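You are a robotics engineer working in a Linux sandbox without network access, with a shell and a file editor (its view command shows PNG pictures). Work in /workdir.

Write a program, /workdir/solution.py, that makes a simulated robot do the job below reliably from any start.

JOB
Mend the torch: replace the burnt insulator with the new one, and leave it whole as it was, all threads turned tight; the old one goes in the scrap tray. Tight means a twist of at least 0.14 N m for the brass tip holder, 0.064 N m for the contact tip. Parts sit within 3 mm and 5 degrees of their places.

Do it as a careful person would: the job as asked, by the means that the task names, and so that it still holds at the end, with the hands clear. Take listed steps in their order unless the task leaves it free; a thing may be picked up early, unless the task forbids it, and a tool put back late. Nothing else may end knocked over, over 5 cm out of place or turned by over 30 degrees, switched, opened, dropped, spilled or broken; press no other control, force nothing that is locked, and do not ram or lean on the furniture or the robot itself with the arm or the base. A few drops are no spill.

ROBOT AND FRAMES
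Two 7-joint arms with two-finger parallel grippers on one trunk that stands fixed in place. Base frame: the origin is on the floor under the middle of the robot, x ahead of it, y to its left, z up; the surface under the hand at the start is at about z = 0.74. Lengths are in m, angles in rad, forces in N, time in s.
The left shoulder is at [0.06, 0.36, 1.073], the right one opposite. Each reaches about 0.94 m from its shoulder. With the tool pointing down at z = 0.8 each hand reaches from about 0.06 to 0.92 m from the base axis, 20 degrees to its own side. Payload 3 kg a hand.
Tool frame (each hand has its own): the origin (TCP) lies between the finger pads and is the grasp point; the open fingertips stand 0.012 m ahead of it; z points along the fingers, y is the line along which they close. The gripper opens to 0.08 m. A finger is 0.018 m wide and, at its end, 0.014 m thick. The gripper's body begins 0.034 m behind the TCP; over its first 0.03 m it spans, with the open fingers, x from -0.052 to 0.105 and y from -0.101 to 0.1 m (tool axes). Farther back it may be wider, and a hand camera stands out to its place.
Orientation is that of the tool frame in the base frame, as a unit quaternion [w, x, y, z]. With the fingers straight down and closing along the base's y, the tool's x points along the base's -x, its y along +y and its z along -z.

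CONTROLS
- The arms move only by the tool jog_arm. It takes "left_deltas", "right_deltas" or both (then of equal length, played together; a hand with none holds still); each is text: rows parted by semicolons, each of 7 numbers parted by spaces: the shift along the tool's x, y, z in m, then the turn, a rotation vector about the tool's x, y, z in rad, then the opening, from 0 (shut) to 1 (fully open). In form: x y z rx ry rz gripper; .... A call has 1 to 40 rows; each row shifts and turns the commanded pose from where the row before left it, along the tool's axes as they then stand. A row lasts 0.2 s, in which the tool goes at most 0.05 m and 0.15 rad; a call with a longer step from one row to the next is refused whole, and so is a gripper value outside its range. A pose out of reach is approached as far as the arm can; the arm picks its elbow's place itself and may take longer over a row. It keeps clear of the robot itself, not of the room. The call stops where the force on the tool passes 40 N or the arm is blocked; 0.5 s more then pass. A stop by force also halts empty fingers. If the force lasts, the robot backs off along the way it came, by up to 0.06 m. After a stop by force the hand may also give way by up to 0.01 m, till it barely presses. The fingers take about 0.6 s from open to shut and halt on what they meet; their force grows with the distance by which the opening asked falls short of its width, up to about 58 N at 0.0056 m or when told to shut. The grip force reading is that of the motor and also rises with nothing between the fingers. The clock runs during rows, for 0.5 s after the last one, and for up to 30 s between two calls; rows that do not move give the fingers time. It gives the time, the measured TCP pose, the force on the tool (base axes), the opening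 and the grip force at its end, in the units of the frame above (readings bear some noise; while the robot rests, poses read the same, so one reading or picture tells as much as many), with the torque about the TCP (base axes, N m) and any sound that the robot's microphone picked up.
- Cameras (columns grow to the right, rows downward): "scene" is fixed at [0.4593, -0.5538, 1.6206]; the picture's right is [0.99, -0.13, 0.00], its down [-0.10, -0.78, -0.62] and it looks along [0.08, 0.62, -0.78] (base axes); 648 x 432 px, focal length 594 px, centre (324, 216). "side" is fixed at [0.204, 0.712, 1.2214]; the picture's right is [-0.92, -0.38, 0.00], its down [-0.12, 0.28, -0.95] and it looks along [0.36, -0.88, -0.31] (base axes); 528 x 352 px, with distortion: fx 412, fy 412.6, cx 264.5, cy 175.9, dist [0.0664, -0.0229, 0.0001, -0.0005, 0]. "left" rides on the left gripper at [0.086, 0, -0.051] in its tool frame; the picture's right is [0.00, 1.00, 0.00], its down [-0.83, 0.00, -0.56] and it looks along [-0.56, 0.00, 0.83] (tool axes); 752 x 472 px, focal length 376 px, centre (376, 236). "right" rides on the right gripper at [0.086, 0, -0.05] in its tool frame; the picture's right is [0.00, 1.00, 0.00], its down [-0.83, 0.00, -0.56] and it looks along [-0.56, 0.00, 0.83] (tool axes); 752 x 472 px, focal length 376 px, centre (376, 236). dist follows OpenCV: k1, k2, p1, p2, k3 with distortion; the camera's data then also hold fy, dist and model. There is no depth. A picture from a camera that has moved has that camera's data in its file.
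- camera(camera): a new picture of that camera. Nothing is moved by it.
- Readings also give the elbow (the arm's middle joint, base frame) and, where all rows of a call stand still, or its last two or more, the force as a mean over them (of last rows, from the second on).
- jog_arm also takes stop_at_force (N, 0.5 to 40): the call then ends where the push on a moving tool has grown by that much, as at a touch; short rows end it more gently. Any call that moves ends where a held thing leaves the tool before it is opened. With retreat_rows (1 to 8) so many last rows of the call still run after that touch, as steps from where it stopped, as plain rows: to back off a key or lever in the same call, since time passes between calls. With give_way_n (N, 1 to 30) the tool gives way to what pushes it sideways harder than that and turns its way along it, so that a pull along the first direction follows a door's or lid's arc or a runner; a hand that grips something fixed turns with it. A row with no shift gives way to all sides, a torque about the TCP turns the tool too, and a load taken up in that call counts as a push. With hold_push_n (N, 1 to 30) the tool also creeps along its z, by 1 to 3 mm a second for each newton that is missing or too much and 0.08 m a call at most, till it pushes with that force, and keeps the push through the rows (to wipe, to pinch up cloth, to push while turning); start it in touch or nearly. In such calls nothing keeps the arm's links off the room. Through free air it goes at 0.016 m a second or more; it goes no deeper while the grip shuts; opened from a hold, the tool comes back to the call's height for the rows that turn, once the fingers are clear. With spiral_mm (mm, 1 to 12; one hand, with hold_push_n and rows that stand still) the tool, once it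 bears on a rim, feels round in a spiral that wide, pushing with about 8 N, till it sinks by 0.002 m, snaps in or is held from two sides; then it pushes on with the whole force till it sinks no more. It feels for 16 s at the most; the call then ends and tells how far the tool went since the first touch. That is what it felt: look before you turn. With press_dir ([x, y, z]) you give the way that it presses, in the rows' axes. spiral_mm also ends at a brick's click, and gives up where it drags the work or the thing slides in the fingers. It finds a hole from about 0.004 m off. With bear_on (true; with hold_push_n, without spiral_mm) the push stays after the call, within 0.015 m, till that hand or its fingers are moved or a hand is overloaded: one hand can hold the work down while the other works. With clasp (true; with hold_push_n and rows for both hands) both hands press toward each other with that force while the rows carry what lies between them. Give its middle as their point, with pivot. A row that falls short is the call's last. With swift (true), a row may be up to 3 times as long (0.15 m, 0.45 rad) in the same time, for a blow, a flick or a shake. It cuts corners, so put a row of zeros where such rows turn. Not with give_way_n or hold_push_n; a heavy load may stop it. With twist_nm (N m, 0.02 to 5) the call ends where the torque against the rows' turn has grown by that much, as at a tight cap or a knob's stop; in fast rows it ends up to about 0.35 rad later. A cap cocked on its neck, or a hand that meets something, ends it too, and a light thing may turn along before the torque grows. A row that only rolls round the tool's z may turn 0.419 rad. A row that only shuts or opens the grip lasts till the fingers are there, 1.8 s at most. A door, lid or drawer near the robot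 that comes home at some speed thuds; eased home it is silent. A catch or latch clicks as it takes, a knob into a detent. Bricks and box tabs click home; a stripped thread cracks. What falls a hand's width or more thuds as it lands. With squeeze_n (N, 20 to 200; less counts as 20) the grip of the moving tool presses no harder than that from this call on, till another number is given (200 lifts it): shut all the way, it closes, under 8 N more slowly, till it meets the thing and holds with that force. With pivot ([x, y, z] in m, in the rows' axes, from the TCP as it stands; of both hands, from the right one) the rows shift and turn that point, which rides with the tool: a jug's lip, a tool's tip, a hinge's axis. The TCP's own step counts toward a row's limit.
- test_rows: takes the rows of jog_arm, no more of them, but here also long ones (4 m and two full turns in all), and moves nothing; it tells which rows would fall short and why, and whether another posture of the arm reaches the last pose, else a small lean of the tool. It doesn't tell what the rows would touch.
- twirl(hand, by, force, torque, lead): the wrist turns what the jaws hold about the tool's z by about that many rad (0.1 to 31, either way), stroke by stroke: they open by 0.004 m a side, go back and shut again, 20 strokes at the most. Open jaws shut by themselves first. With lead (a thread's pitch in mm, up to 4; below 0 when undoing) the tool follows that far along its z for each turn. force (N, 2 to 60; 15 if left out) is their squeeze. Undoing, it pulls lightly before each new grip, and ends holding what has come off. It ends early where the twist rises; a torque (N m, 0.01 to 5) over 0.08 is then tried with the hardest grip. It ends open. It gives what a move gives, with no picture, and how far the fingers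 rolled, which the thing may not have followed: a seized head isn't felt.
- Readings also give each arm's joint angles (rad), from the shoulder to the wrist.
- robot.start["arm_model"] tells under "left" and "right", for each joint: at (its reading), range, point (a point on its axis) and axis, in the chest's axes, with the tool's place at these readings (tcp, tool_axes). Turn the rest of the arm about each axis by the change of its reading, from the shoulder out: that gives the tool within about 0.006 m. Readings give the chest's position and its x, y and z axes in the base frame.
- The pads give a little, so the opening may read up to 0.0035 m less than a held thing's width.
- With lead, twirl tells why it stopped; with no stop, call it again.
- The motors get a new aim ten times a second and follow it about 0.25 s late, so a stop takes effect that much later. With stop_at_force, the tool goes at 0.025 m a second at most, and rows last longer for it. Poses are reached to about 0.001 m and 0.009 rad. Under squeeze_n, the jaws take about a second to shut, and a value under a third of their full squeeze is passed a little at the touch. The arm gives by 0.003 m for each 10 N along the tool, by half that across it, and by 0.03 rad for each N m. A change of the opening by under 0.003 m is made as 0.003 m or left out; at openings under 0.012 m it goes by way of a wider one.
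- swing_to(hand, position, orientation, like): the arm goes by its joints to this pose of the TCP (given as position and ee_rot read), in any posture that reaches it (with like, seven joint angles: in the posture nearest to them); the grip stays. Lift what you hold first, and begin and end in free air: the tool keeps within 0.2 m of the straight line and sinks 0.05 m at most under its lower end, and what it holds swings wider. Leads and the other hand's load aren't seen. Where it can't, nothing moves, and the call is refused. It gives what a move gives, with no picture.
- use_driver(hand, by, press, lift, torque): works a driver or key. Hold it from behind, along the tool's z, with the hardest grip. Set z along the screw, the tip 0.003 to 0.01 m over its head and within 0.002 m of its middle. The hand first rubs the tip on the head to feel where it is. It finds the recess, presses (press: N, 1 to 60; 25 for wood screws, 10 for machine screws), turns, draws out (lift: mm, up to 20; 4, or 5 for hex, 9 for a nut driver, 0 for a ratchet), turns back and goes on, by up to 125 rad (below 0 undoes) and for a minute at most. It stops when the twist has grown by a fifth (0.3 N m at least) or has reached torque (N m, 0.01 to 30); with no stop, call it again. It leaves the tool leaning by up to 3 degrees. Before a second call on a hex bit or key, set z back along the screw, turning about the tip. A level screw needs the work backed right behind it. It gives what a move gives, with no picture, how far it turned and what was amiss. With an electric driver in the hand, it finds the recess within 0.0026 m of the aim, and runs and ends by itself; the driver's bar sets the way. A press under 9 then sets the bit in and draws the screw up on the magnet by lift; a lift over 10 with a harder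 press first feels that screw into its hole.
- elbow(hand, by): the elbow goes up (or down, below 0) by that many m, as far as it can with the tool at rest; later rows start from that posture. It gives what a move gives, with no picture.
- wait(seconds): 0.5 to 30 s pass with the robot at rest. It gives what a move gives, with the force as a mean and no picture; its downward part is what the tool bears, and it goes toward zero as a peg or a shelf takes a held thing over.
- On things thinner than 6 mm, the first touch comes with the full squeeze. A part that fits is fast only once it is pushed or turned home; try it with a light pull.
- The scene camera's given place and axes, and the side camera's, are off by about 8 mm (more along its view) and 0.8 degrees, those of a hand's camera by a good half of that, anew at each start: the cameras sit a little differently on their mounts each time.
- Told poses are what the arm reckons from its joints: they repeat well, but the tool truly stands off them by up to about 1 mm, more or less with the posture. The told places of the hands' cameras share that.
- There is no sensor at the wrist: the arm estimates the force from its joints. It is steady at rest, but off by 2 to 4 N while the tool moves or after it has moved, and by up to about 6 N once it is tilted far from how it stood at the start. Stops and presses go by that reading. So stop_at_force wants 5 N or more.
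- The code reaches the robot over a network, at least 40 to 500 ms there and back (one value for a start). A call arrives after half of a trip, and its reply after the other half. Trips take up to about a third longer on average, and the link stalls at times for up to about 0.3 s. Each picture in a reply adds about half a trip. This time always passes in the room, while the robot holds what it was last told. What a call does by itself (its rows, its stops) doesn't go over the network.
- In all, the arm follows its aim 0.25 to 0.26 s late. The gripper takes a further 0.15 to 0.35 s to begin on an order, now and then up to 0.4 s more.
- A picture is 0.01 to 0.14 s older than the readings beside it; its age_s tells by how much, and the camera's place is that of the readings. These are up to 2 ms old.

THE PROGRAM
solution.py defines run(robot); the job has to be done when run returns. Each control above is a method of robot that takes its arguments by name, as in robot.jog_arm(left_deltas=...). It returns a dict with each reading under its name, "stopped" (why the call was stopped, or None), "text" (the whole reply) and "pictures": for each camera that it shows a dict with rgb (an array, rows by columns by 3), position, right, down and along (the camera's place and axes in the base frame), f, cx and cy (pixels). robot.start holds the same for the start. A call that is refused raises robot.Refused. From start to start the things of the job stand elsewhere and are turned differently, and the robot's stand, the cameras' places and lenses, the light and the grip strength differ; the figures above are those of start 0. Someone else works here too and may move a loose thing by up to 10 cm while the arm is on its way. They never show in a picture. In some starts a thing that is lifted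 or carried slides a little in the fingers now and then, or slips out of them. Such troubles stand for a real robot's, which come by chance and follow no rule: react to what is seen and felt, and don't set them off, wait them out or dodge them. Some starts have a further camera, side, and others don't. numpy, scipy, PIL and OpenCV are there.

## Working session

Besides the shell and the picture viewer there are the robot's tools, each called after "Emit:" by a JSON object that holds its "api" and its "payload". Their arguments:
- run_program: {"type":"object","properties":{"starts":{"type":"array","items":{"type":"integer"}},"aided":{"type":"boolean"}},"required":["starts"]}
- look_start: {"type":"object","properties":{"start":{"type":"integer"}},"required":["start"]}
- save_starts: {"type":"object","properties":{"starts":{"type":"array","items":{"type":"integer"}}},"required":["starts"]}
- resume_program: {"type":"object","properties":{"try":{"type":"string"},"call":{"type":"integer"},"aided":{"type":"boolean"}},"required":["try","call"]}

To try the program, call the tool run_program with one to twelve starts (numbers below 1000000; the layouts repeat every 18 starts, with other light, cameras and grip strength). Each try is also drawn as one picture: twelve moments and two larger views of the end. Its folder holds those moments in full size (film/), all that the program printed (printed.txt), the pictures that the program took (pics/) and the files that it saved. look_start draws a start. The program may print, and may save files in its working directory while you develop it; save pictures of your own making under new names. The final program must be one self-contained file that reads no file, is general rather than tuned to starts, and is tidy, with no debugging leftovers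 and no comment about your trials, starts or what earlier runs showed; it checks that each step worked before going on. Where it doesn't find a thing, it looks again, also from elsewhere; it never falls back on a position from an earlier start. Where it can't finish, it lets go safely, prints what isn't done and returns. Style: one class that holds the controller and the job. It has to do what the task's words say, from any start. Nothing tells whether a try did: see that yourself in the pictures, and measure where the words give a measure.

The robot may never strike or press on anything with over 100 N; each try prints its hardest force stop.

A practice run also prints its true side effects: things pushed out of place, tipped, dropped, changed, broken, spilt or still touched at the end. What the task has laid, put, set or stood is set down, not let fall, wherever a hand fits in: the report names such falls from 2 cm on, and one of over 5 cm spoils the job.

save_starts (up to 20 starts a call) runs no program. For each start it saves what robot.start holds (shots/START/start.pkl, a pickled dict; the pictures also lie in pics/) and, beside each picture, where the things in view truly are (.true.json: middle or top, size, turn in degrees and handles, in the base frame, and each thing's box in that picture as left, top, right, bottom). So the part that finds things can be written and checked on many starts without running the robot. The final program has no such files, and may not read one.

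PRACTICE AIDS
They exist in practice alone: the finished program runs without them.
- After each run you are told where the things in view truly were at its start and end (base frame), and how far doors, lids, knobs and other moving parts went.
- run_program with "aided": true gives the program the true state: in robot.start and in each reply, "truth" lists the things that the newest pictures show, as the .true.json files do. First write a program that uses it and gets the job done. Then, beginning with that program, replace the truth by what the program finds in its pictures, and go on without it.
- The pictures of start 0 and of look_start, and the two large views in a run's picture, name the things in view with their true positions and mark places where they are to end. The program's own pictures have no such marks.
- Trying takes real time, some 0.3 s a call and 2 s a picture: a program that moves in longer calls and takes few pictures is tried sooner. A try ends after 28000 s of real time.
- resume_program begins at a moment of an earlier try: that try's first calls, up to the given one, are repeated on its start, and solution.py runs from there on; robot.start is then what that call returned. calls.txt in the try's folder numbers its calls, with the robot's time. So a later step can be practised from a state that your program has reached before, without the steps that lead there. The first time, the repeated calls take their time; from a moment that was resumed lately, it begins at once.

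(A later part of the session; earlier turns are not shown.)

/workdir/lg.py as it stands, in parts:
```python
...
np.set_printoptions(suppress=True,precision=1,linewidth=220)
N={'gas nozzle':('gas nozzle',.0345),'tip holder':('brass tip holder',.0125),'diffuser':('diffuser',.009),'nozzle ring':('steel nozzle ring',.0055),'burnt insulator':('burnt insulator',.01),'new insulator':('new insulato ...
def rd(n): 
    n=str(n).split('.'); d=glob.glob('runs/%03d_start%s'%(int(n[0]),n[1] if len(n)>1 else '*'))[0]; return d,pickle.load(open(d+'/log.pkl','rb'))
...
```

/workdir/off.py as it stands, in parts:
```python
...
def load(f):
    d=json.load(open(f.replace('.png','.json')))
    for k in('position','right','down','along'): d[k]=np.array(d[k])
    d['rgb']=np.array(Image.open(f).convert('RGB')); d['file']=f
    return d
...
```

```bash
cd /workdir; for d in runs/021_*; do echo -n "$d: "; grep " feel " $d/notes.txt | sed 's/cpu.*//; s/\[[0-9]*\] feel//; s/()//' | awk '{printf "%s|", $0}' | sed 's/ \+/ /g; s/new insulator/new/g; s/nozzle ring/ring/g; s/gas nozzle/noz/g; s/tip holder/hold/g; s/burnt insulator/burnt/g'; echo; done;  python3 lg.py 21.11 29 38 | cut -c1-130; python3 lg.py 21.11 255 285 "new ins" | cut -c1-200
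```

```text
runs/021_start1:  noz 0.5 | noz 7.7 | diffuser -4.3 | ring -4.5 | burnt -4.3 | new -0.4 | ring -0.0 | diffuser -0.2 | hold -0.2 | noz -0.1 |
runs/021_start10:  noz -0.3 | noz -4.4 | noz -4.2 | noz -3.8 | noz -3.7 |
runs/021_start11:  noz 1.9 | ring -3.9 | burnt -4.1 | new -3.8 | new -3.7 | new -3.8 |
runs/021_start13:  noz 0.4 | hold -4.2 | diffuser -3.7 | new -0.2 | ring -0.2 | diffuser -0.0 | hold -0.3 | noz -0.3 |
runs/021_start5:  noz 0.2 | new -3.9 | new -4.0 |
runs/021_start6:  noz 1.1 | noz 8.2 | burnt -4.0 | new -1.1 | ring -1.3 | diffuser -1.2 | hold -1.2 | noz -4.5 | noz -1.3 |
runs/021_start8:  noz 0.3 | hold -3.8 | burnt -0.0 | new -0.0 | ring 0.3 | diffuser -3.7 | diffuser 1.6 | diffuser (26,) -0.2 | hold 0.1 | noz -0.0 |
runs/021_start9:  noz 1.0 | hold -3.8 | diffuser -3.9 | burnt -4.2 | new -4.2 | new -1.7 | ring -1.8 | ring -1.8 | ring -1.7 | diffuser -1.8 | diffuser -1.7 | diffuser -1.7 | hold -1.7 | noz -4.0 | noz -4.3 | noz -4.1 |
29 jog_ survey/feel/hover/go                     t58 r p[ 737.6 -428.6  966.4] y-0.10 F[ 0.7 -0.8 -0.7] g79.9/0 
30 jog_ survey/feel/hover/travel/go              t61 r p[ 739.5 -198.7  966.1] y1.34 F[ 0.  -0.9  0. ] g79.9/0 
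31 jog_ survey/feel/hover/go                     t62 r p[ 739.6 -198.3  957.8] y1.33 F[-0.3  0.4  1. ] g79.9/0 
32 jog_ survey/feel/hover/go                     t63 r p[ 739.6 -198.3  958. ] y1.33 F[-0.2  0.3  0.9] g79.9/0 
33 jog_ survey/feel/hover/set_gap                t65 r p[ 739.6 -198.4  958. ] y1.33 F[-0.2  0.3  0.9] g14.0/0 
34 jog_ survey/feel/lower/go                     t67 r p[ 740.  -198.2  949.9] y1.33 F[ 0.5 -1.1  0.2] g14.0/0 STOP
35 jog_ survey/feel/lower/go                     t69 r p[ 740.1 -198.3  949.9] y1.33 F[ 1.1 -1.   0.2] g14.0/0 STOP
36 jog_ survey/feel/go                           t70 r p[ 740.2 -198.3  958.1] y1.33 F[ 0.1  0.7 -0.1] g14.0/0 
37 jog_ take_off/hover/go                        t71 r p[ 740.1 -198.2  960.1] y1.33 F[ 0.4  0.7 -0.3] g14.0/0 
38 jog_ take_off/hover/go                        t72 r p[ 740.1 -198.2  960. ] y1.33 F[ 0.4  0.8 -0.1] g14.0/0 
255 jog_ pick_up/take/shut                       t525 r p[488.3 -46.6 756.4] y1.40 F[0.4 0.1 0.4] g25.4/59 |new i [488 -45 750] y165 t0 
256 jog_ _run_code/pick_up/go                    t527 r p[488.  -46.4 778.1] y1.40 F[ 1.8 -0.5 -0.3] g25.4/59 |new i [488 -45 772] y165 t0 d[-1.4  0.2 -0.4] 
257 jog_ put_on/carry/travel/go                  t529 r p[ 663.8 -112.   777.7] y1.33 F[-0.6  1.1  0.5] g25.4/59 |new i [ 664 -110  772] y161 t0 d[-2.   0.3 -0.8] 
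258 jog_ put_on/carry/travel/go                  t531 r p[ 663.4 -111.9  928.7] y1.33 F[ 0.6  0.3 -1.3] g25.4/58 |new i [ 664 -111  923] y161 t0 d[-1.  -0.4 -0.8] 
259 jog_ put_on/carry/travel/go                  t533 r p[ 738.8 -198.9  929.3] y1.33 F[ 1.1 -0.3  1.2] g25.4/59 |new i [ 739 -198  924] y161 t0 d[-0.9  0.  -1.2] 
260 jog_ put_on/slip_on/lower/go                 t538 r p[ 739.1 -198.   898.7] y1.33 F[ 0.1  1.4 -0.5] g25.4/60 |new i [ 740 -197  893] y161 t0 d[-1.2 -0.7 -0.8] STOP
261 jog_ put_on/slip_on/lower/go                 t539 r p[ 739.1 -197.9  898.7] y1.33 F[-0.1  1.4 -0.4] g25.4/59 |new i [ 740 -197  893] y161 t0 d[-1.1 -0.7 -0.8] STOP
262 jog_ _run_code/put_on/slip_on                t546 r p[ 739.1 -200.6  860.7] y1.33 F[ 2.7 -1.   1.3] g25.4/59 |new i [ 740 -200  855] y161 t0 d[-0.8 -0.7 -0.8] STOP
263 jog_ put_on/slip_on/lower/go                 t546 r p[ 739.  -200.8  861.6] y1.33 F[ 2.7 -1.5 -0.2] g25.4/59 |new i [ 740 -200  856] y161 t0 d[-1.  -0.8 -0.9] 
264 jog_ put_on/let_go/go                        t547 r p[ 739.1 -200.8  861.6] y1.33 F[ 2.8 -1.6 -0.2] g25.4/59 |new i [ 740 -200  856] y161 t0 d[-1.  -0.7 -0.9] 
265 jog_ put_on/let_go/set_gap                   t549 r p[ 739.2 -200.8  860.6] y1.33 F[ 2.6 -1.6 -0.2] g35.4/0 |new i [ 740 -200  855] y161 t0 
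266 jog_ put_on/feel/hover/go                    t551 r p[ 738.9 -200.9  913.2] y1.33 F[-0.5 -1.1  0.3] g35.4/0 |new i [ 740 -200  855] y161 t0 
267 jog_ put_on/feel/hover/go                    t552 r p[ 739.9 -199.2  913.3] y1.33 F[ 0.3 -1.  -0.2] g35.4/0 |new i [ 740 -200  855] y161 t0 
268 swin put_on/feel/hover                       t552 r p[ 740.2 -198.3  913.7] y1.33 F[-0.7 -0.9  0.3] g35.4/0 |new i [ 740 -200  855] y161 t0 
269 jog_ put_on/feel/hover/set_gap               t554 r p[ 739.8 -198.4  913.2] y1.33 F[ 0.5 -1.2  0. ] g16.5/0 |new i [ 740 -200  855] y161 t0 
270 jog_ put_on/feel/lower/go                    t559 r p[ 739.3 -198.3  875.1] y1.33 F[ 0.5 -1.3  0. ] g16.5/0 |new i [ 740 -200  855] y161 t0 
271 jog_ put_on/feel/go                          t560 r p[ 739.1 -198.4  913.7] y1.33 F[ 0.  -1.3 -1. ] g16.5/0 |new i [ 740 -200  855] y161 t0 
272 jog_ _run_code/back_off/set_gap              t562 r p[ 739.1 -198.5  913.5] y1.33 F[-0.1 -1.3 -1. ] g24.6/0 |new i [ 740 -200  855] y161 t0 
273 jog_ _run_code/back_off/go                   t564 r p[ 739.3 -197.9  995.4] y1.33 F[ 1.5  0.8 -1.9] g24.6/0 |new i [ 740 -200  855] y161 t0 
274 jog_ recover/feel/hover/go                   t566 r p[ 739.3 -198.6  936.5] y1.33 F[ 1.1  1.7 -1.3] g24.6/0 |new i [ 740 -200  855] y161 t0 
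275 jog_ recover/feel/hover/go                   t567 r p[ 740.1 -198.6  936.6] y1.33 F[ 0.4  1.7 -1.3] g24.6/0 |new i [ 740 -200  855] y161 t0 
276 swin recover/feel/hover                      t568 r p[ 740.1 -198.7  936.5] y1.33 F[ 0.4  1.6 -1.4] g24.6/0 |new i [ 740 -200  855] y161 t0 
277 jog_ recover/feel/hover/set_gap              t570 r p[ 739.1 -198.4  937.4] y1.33 F[ 0.9  1.7 -1.3] g16.5/0 |new i [ 740 -200  855] y161 t0 
278 jog_ recover/feel/lower/go                   t577 r p[ 740.1 -198.8  875.2] y1.33 F[-0.1  0.9  1.7] g16.5/0 |new i [ 740 -200  855] y161 t0 
279 jog_ recover/feel/go                         t579 r p[ 739.7 -198.3  937.3] y1.33 F[ 0.6 -0.1 -0.8] g16.5/0 |new i [ 740 -200  855] y161 t0 
280 jog_ pick_up/locate/leads/overviews/travel/go t583 r p[ 449.8    0.3 1150.6] y-0.00 F[ 2.4 -0.5 -0.6] g16.5/0 |new i [ 740 -200  855] y161 t0 
281 jog_ recover/pick_up/locate/leads/overviews/set_gap t584 r p[ 449.4    0.1 1150. ] y-0.00 F[ 2.4 -0.7  0.2] g79.7/0 |new i [ 740 -200  855] y161 t0 
282 came recover/pick_up/locate/leads/overviews  |new i [ 740 -200  855] y161 t0 
283 jog_ pick_up/locate/leads/overviews/travel/go t587 r p[ 679.9   39.5 1100.3] y-0.60 F[ 0.2 -0.7  1.4] g79.7/0 |new i [ 740 -200  855] y161 t0 
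284 came recover/pick_up/locate/leads/overviews  |new i [ 740 -200  855] y161 t0 
285 jog_ pick_up/locate/leads/overviews/travel/go t592 r p[ 699.5 -249.3 1099.9] y1.60 F[ 0.9 -0.9 -0.9] g79.7/0 |new i [ 740 -200  855] y161 t0 
```

```bash
cd /workdir; cat > t15.py <<'E'
import lg,sys,numpy as np
np.set_printoptions(suppress=True,precision=1,linewidth=200)
for run in sys.argv[1:]:
    d,L=lg.rd(run); print(run)
    for i,e in enumerate(L):
        if 'feel' in e['where'] and 'lower' in e['where']:
            o=e['out']; b=L[i-1]['out']; rows=np.array([[float(x) for x in r.split()] for r in e['args']['right_deltas'].split(';')])
            z0=b['right_position'][2]*1000
            print('  ',e['n'],'gap %.1f'%(o['right_finger_gap']*1000),'from %.1f to %.1f got %.1f'%(z0,z0-rows[:,2].sum()*1000,o['right_position'][2]*1000),'xy',np.array(o['right_position'][:2])*1000,'Fz %.1f->%.1f'%(b['right_wrist_force'][2],o['right_wrist_force'][2]),(o['stopped'] or '')[:17],len(rows), 'dt %.1f'%(o['time']-b['time']))
E
python3 t15.py 19.9 21.9 21.6 21.11 20.11 21.1
```

```text
19.9
   612 gap 16.8 from 913.7 to 873.2 got 877.7 xy [ 690.2 -148.9] Fz 0.1->2.2 stopped in row 21 21 dt 5.1
   613 gap 16.8 from 877.7 to 873.0 got 877.7 xy [ 690.2 -148.8] Fz 2.2->2.1 stopped in row 3  3 dt 1.4
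   635 gap 23.7 from 915.6 to 876.6 got 879.6 xy [ 690.3 -149.1] Fz 1.5->4.8  20 dt 4.7
   655 gap 16.8 from 932.2 to 893.2 got 895.8 xy [ 690.4 -148.7] Fz -0.2->2.9  20 dt 4.7
   735 gap 0.0 from 981.9 to 942.9 got 946.6 xy [ 690.1 -148.9] Fz -0.4->1.8 stopped in row 20 20 dt 4.9
   736 gap 0.0 from 946.6 to 942.0 got 946.6 xy [ 690.1 -148.8] Fz 1.8->1.9 stopped in row 3  3 dt 1.5
   761 gap 13.6 from 983.5 to 944.5 got 948.7 xy [ 689.8 -148.9] Fz -0.1->3.4 stopped in row 20 20 dt 4.8
   762 gap 13.6 from 948.7 to 944.0 got 948.7 xy [ 689.9 -148.9] Fz 3.4->3.5 stopped in row 3  3 dt 1.6
21.9
   34 gap 13.6 from 958.3 to 944.3 got 949.1 xy [ 689.4 -148.9] Fz 0.7->0.3 stopped in row 7  7 dt 2.2
   35 gap 13.6 from 949.1 to 944.0 got 949.0 xy [ 689.4 -148.9] Fz 0.3->0.5 stopped in row 3  3 dt 1.3
   97 gap 0.0 from 1006.0 to 943.0 got 943.2 xy [ 689.3 -148.7] Fz 0.6->1.4  32 dt 7.1
   148 gap 17.0 from 954.8 to 891.8 got 892.1 xy [ 689.4 -148.9] Fz 2.8->2.3  32 dt 7.1
   219 gap 17.0 from 936.8 to 873.8 got 873.8 xy [ 689.5 -149.2] Fz 2.2->1.8  32 dt 7.1
   274 gap 17.0 from 936.8 to 873.8 got 873.8 xy [ 689.2 -148.6] Fz 2.3->1.6  32 dt 7.2
   344 gap 16.8 from 913.4 to 873.9 got 876.3 xy [ 689.6 -149.3] Fz 0.4->5.2  20 dt 4.7
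   365 gap 23.5 from 913.9 to 875.9 got 878.2 xy [ 689.6 -149. ] Fz 1.2->6.0  19 dt 4.5
   373 gap 23.5 from 939.0 to 876.0 got 878.3 xy [ 689.2 -149. ] Fz 1.7->2.3 stopped in row 32 32 dt 7.3
   374 gap 23.5 from 878.3 to 876.0 got 878.2 xy [ 689.2 -148.9] Fz 2.3->6.1  2 dt 1.1
   393 gap 23.5 from 914.1 to 876.1 got 878.3 xy [ 689.5 -148.6] Fz -0.3->2.4 stopped in row 20 20 dt 4.9
   394 gap 23.5 from 878.3 to 876.0 got 878.3 xy [ 689.5 -148.5] Fz 2.4->5.7  2 dt 1.1
   416 gap 16.8 from 929.9 to 891.9 got 894.2 xy [ 689.1 -149. ] Fz -0.7->1.1 stopped in row 19 19 dt 4.8
   417 gap 17.0 from 894.2 to 892.0 got 894.2 xy [ 689.1 -149. ] Fz 1.1->5.2  2 dt 1.1
   425 gap 17.0 from 955.0 to 892.0 got 894.3 xy [ 688.9 -149.1] Fz 1.6->6.3  32 dt 7.1
   441 gap 16.8 from 930.0 to 892.0 got 894.3 xy [ 689.6 -149. ] Fz 0.5->3.3 stopped in row 20 20 dt 5.0
   442 gap 17.0 from 894.3 to 892.0 got 894.3 xy [ 689.6 -149. ] Fz 3.3->6.6  2 dt 1.1
   521 gap 0.0 from 980.7 to 942.7 got 945.3 xy [ 689.6 -148.7] Fz 1.0->5.9  19 dt 4.5
   542 gap 14.0 from 1007.9 to 944.9 got 945.0 xy [ 689.7 -148.9] Fz 1.5->2.7  32 dt 7.2
   613 gap 13.3 from 1008.1 to 945.1 got 944.7 xy [ 689.5 -148.6] Fz 0.9->0.2  32 dt 7.2
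   682 gap 13.6 from 1008.0 to 945.0 got 944.9 xy [ 689.3 -148.4] Fz 0.1->0.7  32 dt 7.2
21.6
   34 gap 12.9 from 957.7 to 943.7 got 949.2 xy [ 640.  -199.2] Fz -0.1->1.4 stopped in row 8  8 dt 2.2
   35 gap 12.9 from 949.2 to 944.0 got 949.1 xy [ 640.1 -199.1] Fz 1.4->1.0 stopped in row 3  3 dt 1.3
   52 gap 14.0 from 1007.6 to 944.7 got 964.5 xy [ 640.3 -199.4] Fz 0.3->1.3 stopped in row 25 32 dt 5.6
   53 gap 14.0 from 964.5 to 945.1 got 957.3 xy [ 639.8 -200.5] Fz 1.3->2.0 stopped in row 7  10 dt 1.9
   54 gap 14.0 from 957.3 to 945.1 got 957.3 xy [ 640.1 -200. ] Fz 2.0->0.5 stopped in row 3  7 dt 1.4
   174 gap 17.2 from 936.9 to 874.0 got 874.1 xy [ 639.7 -199.3] Fz 0.7->1.7  32 dt 7.0
   232 gap 17.5 from 913.7 to 874.3 got 877.0 xy [ 640.2 -199.3] Fz -0.1->0.6 stopped in row 20 20 dt 5.0
   233 gap 17.5 from 877.0 to 874.1 got 877.0 xy [ 640.2 -199.3] Fz 0.6->-0.3 stopped in row 2  2 dt 1.3
   255 gap 23.4 from 913.8 to 875.9 got 878.8 xy [ 639.9 -199.1] Fz 0.3->0.6 stopped in row 19 19 dt 4.7
   256 gap 23.4 from 878.8 to 876.1 got 878.8 xy [ 639.9 -199. ] Fz 0.6->0.3 stopped in row 2  2 dt 1.3
   278 gap 16.8 from 930.5 to 892.6 got 894.9 xy [ 640.1 -199.4] Fz 0.2->0.0 stopped in row 19 19 dt 4.8
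   279 gap 16.8 from 894.9 to 892.1 got 894.9 xy [ 640.2 -199.4] Fz 0.0->0.4 stopped in row 2  2 dt 1.4
   358 gap 0.0 from 981.5 to 943.6 got 945.9 xy [ 639.7 -199.5] Fz 0.7->0.4 stopped in row 19 19 dt 4.6
   359 gap 0.0 from 945.9 to 943.1 got 945.9 xy [ 639.7 -199.5] Fz 0.4->0.0 stopped in row 2  2 dt 1.4
   381 gap 14.0 from 1007.9 to 945.0 got 944.6 xy [ 640.1 -199.7] Fz 0.7->0.5  32 dt 7.1
   464 gap 13.3 from 983.3 to 945.4 got 947.8 xy [ 639.7 -199.4] Fz -0.1->0.6 stopped in row 19 19 dt 4.7
   465 gap 13.3 from 947.8 to 945.1 got 947.8 xy [ 639.7 -199.4] Fz 0.6->0.7 stopped in row 2  2 dt 1.4
21.11
   34 gap 14.0 from 958.0 to 944.0 got 949.9 xy [ 740.  -198.2] Fz 0.9->0.2 stopped in row 7  7 dt 2.2
   35 gap 14.0 from 949.9 to 944.0 got 949.9 xy [ 740.1 -198.3] Fz 0.2->0.2 stopped in row 3  3 dt 1.4
   136 gap 24.0 from 938.7 to 876.6 got 877.0 xy [ 739.6 -198.6] Fz -0.2->0.2  32 dt 7.2
   193 gap 17.0 from 937.0 to 874.9 got 874.8 xy [ 739.8 -198.1] Fz 0.2->-0.3  32 dt 7.2
   270 gap 16.5 from 913.2 to 874.6 got 875.1 xy [ 739.3 -198.3] Fz 0.0->0.0  20 dt 4.8
   278 gap 16.5 from 937.4 to 875.3 got 875.2 xy [ 740.1 -198.8] Fz -1.3->1.7  32 dt 7.2
   625 gap 17.3 from 936.9 to 874.8 got 875.1 xy [ 740.2 -198.7] Fz 2.7->0.7  32 dt 7.1
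20.11
   102 gap 17.0 from 954.9 to 890.9 got 897.0 xy [ 740.1 -198.1] Fz 0.3->0.0 stopped in row 33 33 dt 7.5
   103 gap 17.0 from 897.0 to 891.0 got 897.0 xy [ 740.1 -198.1] Fz 0.0->0.0 stopped in row 4  4 dt 1.5
   146 gap 24.0 from 938.9 to 874.9 got 876.3 xy [ 740.1 -198.2] Fz 0.3->1.8  33 dt 7.4
   293 gap 17.0 from 937.0 to 873.0 got 874.6 xy [ 739.7 -198.6] Fz 0.2->-0.3  33 dt 7.4
21.1
   34 gap 13.9 from 957.6 to 943.6 got 948.6 xy [ 589.4 -100.1] Fz 0.5->0.5 stopped in row 8  8 dt 2.3
   35 gap 13.9 from 948.6 to 944.0 got 948.5 xy [ 589.6 -100. ] Fz 0.5->0.8 stopped in row 3  3 dt 1.3
   52 gap 13.9 from 1007.8 to 944.3 got 963.7 xy [589.2 -99.5] Fz -0.4->1.9 stopped in row 24 32 dt 5.5
   53 gap 13.9 from 963.7 to 944.5 got 957.3 xy [ 590.3 -100.2] Fz 1.9->0.6 stopped in row 7  10 dt 2.1
   54 gap 13.9 from 957.3 to 944.5 got 956.3 xy [589.7 -99.3] Fz 0.6->-0.6 stopped in row 4  7 dt 1.4
   55 gap 13.9 from 956.3 to 944.5 got 956.2 xy [589.5 -99.6] Fz -0.6->0.6 stopped in row 3  6 dt 1.4
   132 gap 17.1 from 955.1 to 891.6 got 891.2 xy [589.3 -99.9] Fz 1.1->0.5  32 dt 7.1
   184 gap 24.1 from 939.3 to 875.8 got 875.0 xy [589.9 -99.9] Fz 2.4->0.9  32 dt 7.1
   236 gap 17.1 from 937.0 to 873.5 got 873.2 xy [ 589.6 -100. ] Fz 0.9->0.7  32 dt 7.0
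   298 gap 16.8 from 913.6 to 873.6 got 877.1 xy [589.4 -99.8] Fz -0.3->1.8 stopped in row 20 20 dt 4.8
   299 gap 16.8 from 877.1 to 873.5 got 877.1 xy [589.5 -99.8] Fz 1.8->1.4 stopped in row 2  2 dt 1.2
   323 gap 23.2 from 913.7 to 875.2 got 879.5 xy [590.  -99.7] Fz 0.0->0.3 stopped in row 20 20 dt 4.9
   324 gap 23.2 from 879.5 to 875.5 got 879.5 xy [ 589.8 -100.1] Fz 0.3->-0.7 stopped in row 2  2 dt 1.3
   346 gap 16.8 from 930.0 to 891.5 got 895.3 xy [589.7 -99.5] Fz -0.6->0.8 stopped in row 20 20 dt 4.8
   347 gap 16.8 from 895.3 to 891.5 got 895.3 xy [589.7 -99.5] Fz 0.8->1.3 stopped in row 2  2 dt 1.2
   426 gap 0.0 from 980.9 to 942.4 got 946.3 xy [589.  -99.8] Fz 1.9->1.5 stopped in row 20 20 dt 4.8
   427 gap 0.0 from 946.3 to 942.5 got 946.3 xy [589.  -99.9] Fz 1.5->0.4 stopped in row 2  2 dt 1.2
   452 gap 13.6 from 982.7 to 944.2 got 948.4 xy [589.5 -99.7] Fz 1.4->0.5 stopped in row 20 20 dt 5.0
   453 gap 13.6 from 948.4 to 944.5 got 948.4 xy [589.6 -99.6] Fz 0.5->1.4 stopped in row 2  2 dt 1.2
```

```bash
cd /workdir; cat > t15.py <<'E'
import lg,sys,numpy as np
np.set_printoptions(suppress=True,precision=2,linewidth=200)
for run in sys.argv[1:]:
    d,L=lg.rd(run); print(run); last=None
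    for i,e in enumerate(L):
        if ('feel' in e['where'] and 'lower' in e['where']) or ('survey' in e['where'] and 'look' in e['where'] and e['call']!='camera' and run in('21.11',)):
            o=e['out']; q=np.array(o['right_joint angles'])
            if last is None or np.abs(q-last).max()>.08: print('  ',e['n'],'got %.1f'%(o['right_position'][2]*1000),q,np.array(o['right_elbow']))
            last=q
E
python3 t15.py 19.9 21.9 21.6 21.11 21.1 21.13 21.8; python3 - <<'E'
import pickle
d=pickle.load(open('/workdir/shots/0/start.pkl','rb'))
print([j['range'] for j in d['arm_model']['right']['joints']] if 'joints' in d['arm_model']['right'] else d['arm_model']['right'])
E
```

```text
19.9
   612 got 877.7 [ 0.25  0.58  0.09  1.75 -0.07  0.81 -1.06] [ 0.29 -0.29  1.29]
   735 got 946.6 [ 0.23  0.48  0.11  1.73 -0.06  0.93 -1.06] [ 0.27 -0.3   1.31]
   761 got 948.7 [ 0.15  0.48  0.19  1.73 -0.11  0.94 -1.03] [ 0.27 -0.31  1.31]
21.9
   34 got 949.1 [-0.55  0.84  1.12  1.68 -0.82  1.17 -0.64] [ 0.32 -0.43  1.26]
   97 got 943.2 [-0.47  0.74  0.97  1.7  -0.69  1.08 -0.7 ] [ 0.31 -0.41  1.27]
   148 got 892.1 [-2.06 -0.81  2.23  1.71  0.74  1.   -1.52] [ 0.24 -0.16  1.25]
   219 got 873.8 [-1.93 -1.02  2.02  1.69  1.02  1.13 -1.65] [ 0.23 -0.12  1.21]
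   274 got 873.8 [-1.89 -1.12  1.93  1.68  1.13  1.2  -1.69] [ 0.23 -0.1   1.19]
   521 got 945.3 [-1.96 -0.83  2.05  1.68  0.81  1.15 -1.56] [ 0.23 -0.15  1.26]
   613 got 944.7 [-1.91 -0.9   1.97  1.68  0.88  1.19 -1.59] [ 0.22 -0.13  1.24]
21.6
   34 got 949.2 [-0.73  0.6   1.11  1.96 -0.65  0.99 -0.68] [ 0.27 -0.45  1.31]
   174 got 874.1 [-0.43  0.57  0.73  2.   -0.54  0.77 -0.74] [ 0.28 -0.4   1.31]
   232 got 877.0 [-2.09 -0.61  2.32  1.99  0.61  0.81 -1.49] [ 0.23 -0.19  1.3 ]
   255 got 878.8 [-2.   -0.67  2.22  1.98  0.71  0.86 -1.55] [ 0.22 -0.17  1.29]
   358 got 945.9 [-1.87 -0.61  2.03  1.97  0.67  0.99 -1.54] [ 0.19 -0.18  1.31]
   464 got 947.8 [-1.83 -0.66  1.98  1.96  0.72  1.02 -1.56] [ 0.19 -0.17  1.3 ]
21.11
   14 got 985.3 [-0.25  0.67  0.65  1.46 -0.42  1.16  1.13] [ 0.31 -0.37  1.28]
   16 got 985.0 [-0.39  0.76  0.87  1.45 -0.6   1.21 -0.09] [ 0.32 -0.4   1.27]
   18 got 985.5 [-0.48  0.86  1.03  1.44 -0.75  1.27 -1.22] [ 0.33 -0.42  1.25]
   20 got 985.0 [-0.55  0.97  1.19  1.42 -0.91  1.35 -2.36] [ 0.34 -0.44  1.23]
   22 got 970.3 [-0.98  0.93  1.21  1.58 -0.9   1.28 -2.63] [ 0.28 -0.54  1.24]
   25 got 949.8 [-0.87  0.8   0.99  1.61 -0.72  1.14 -1.2 ] [ 0.28 -0.51  1.26]
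   27 got 950.1 [-0.72  0.67  0.76  1.63 -0.51  1.05  0.29] [ 0.28 -0.48  1.28]
   34 got 949.9 [-0.48  0.85  0.97  1.51 -0.73  1.18 -0.71] [ 0.33 -0.42  1.25]
   136 got 877.0 [-0.32  0.83  0.7   1.56 -0.61  0.98 -0.77] [ 0.34 -0.4   1.24]
   193 got 874.8 [-2.22 -0.95  2.23  1.53  0.82  1.08 -1.52] [ 0.28 -0.17  1.22]
   270 got 875.1 [-2.08 -1.18  1.94  1.51  1.13  1.25 -1.63] [ 0.27 -0.13  1.17]
   625 got 875.1 [-2.17 -1.01  2.14  1.52  0.91  1.12 -1.56] [ 0.28 -0.16  1.2 ]
21.1
   34 got 948.6 [-0.64  0.66  1.21  2.   -0.74  1.02 -0.62] [ 0.28 -0.43  1.31]
   52 got 963.7 [-0.62  0.58  1.19  2.   -0.65  1.01 -0.68] [ 0.27 -0.41  1.32]
   132 got 891.2 [-0.39  0.57  0.89  2.04 -0.62  0.82 -0.69] [ 0.28 -0.38  1.31]
   184 got 875.0 [-1.74 -0.7   2.14  2.02  0.8   0.87 -1.61] [ 0.17 -0.14  1.28]
   236 got 873.2 [-1.5  -1.27  1.71  1.97  1.35  1.33 -1.84] [ 0.12 -0.05  1.15]
   298 got 877.1 [-1.52 -1.14  1.78  1.98  1.24  1.22 -1.8 ] [ 0.13 -0.06  1.19]
   426 got 946.3 [-1.62 -0.62  1.97  2.01  0.69  0.99 -1.56] [ 0.15 -0.15  1.31]
   452 got 948.4 [-1.69 -0.53  2.07  2.02  0.58  0.94 -1.48] [ 0.15 -0.18  1.33]
21.13
   34 got 948.6 [-0.53  0.76  1.13  1.81 -0.78  1.1  -0.64] [ 0.31 -0.42  1.28]
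   147 got 891.7 [-2.01 -0.66  2.35  1.85  0.59  0.89 -1.47] [ 0.21 -0.17  1.29]
   261 got 877.2 [-1.88 -0.8   2.19  1.83  0.8   0.95 -1.57] [ 0.2  -0.13  1.26]
   389 got 946.1 [-1.8  -0.73  2.06  1.81  0.73  1.07 -1.55] [ 0.19 -0.14  1.28]
21.8
   34 got 948.3 [-0.64  0.69  1.13  1.89 -0.73  1.05 -0.64] [ 0.29 -0.44  1.29]
   95 got 942.5 [-0.56  0.61  1.02  1.91 -0.63  0.98 -0.7 ] [ 0.28 -0.42  1.31]
   178 got 877.3 [-1.94 -0.72  2.21  1.92  0.75  0.9  -1.57] [ 0.21 -0.15  1.28]
   306 got 897.0 [-1.74 -0.96  1.9   1.89  1.03  1.12 -1.71] [ 0.18 -0.1   1.23]
   389 got 946.4 [-1.81 -0.69  2.02  1.9   0.72  1.04 -1.56] [ 0.19 -0.16  1.29]
{'at': [0.15027, -0.45623, 0.12339, 2.27975, 0.0562, 1.31703, 0.24679], 'range': [[-2.86234, 2.86234], [-1.72788, 1.72788], [-2.86234, 2.86234], [0.10472, 3.03687], [-2.86234, 2.86234], [-0.57596, 3.12414], [-3.64774, 2.07694]], 'point': [[0.06, -0.36, 0.0], [0.06, -0.36, 0.0], [-0.0777, -0.3809, 0.2837], [-0.0065, -0.3598, 0.3197], [0.3728, -0.2594, 0.3025], [0.3728, -0.2594, 0.3025], [0.4579, -0.2379, 0.1953]], 'axis': [[0.0, 0.0, 1.0], [-0.1497, 0.9887, 0.0], [-0.4357, -0.066, 0.8977], [-0.2579, 0.9646, -0.0543], [0.9382, 0.2366, -0.2526], [-0.2445, 0.9696, 0.0002], [-0.0016, -0.0002, -1.0]], 'slides': [False, False, False, False, False, False, False], 'tcp': [0.4578, -0.2379, 0.0953], 'tool_axes': [[-1.0, -0.0002, 0.0016], [-0.0002, 1.0, -0.0002], [-0.0016, -0.0002, -1.0]]}
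```

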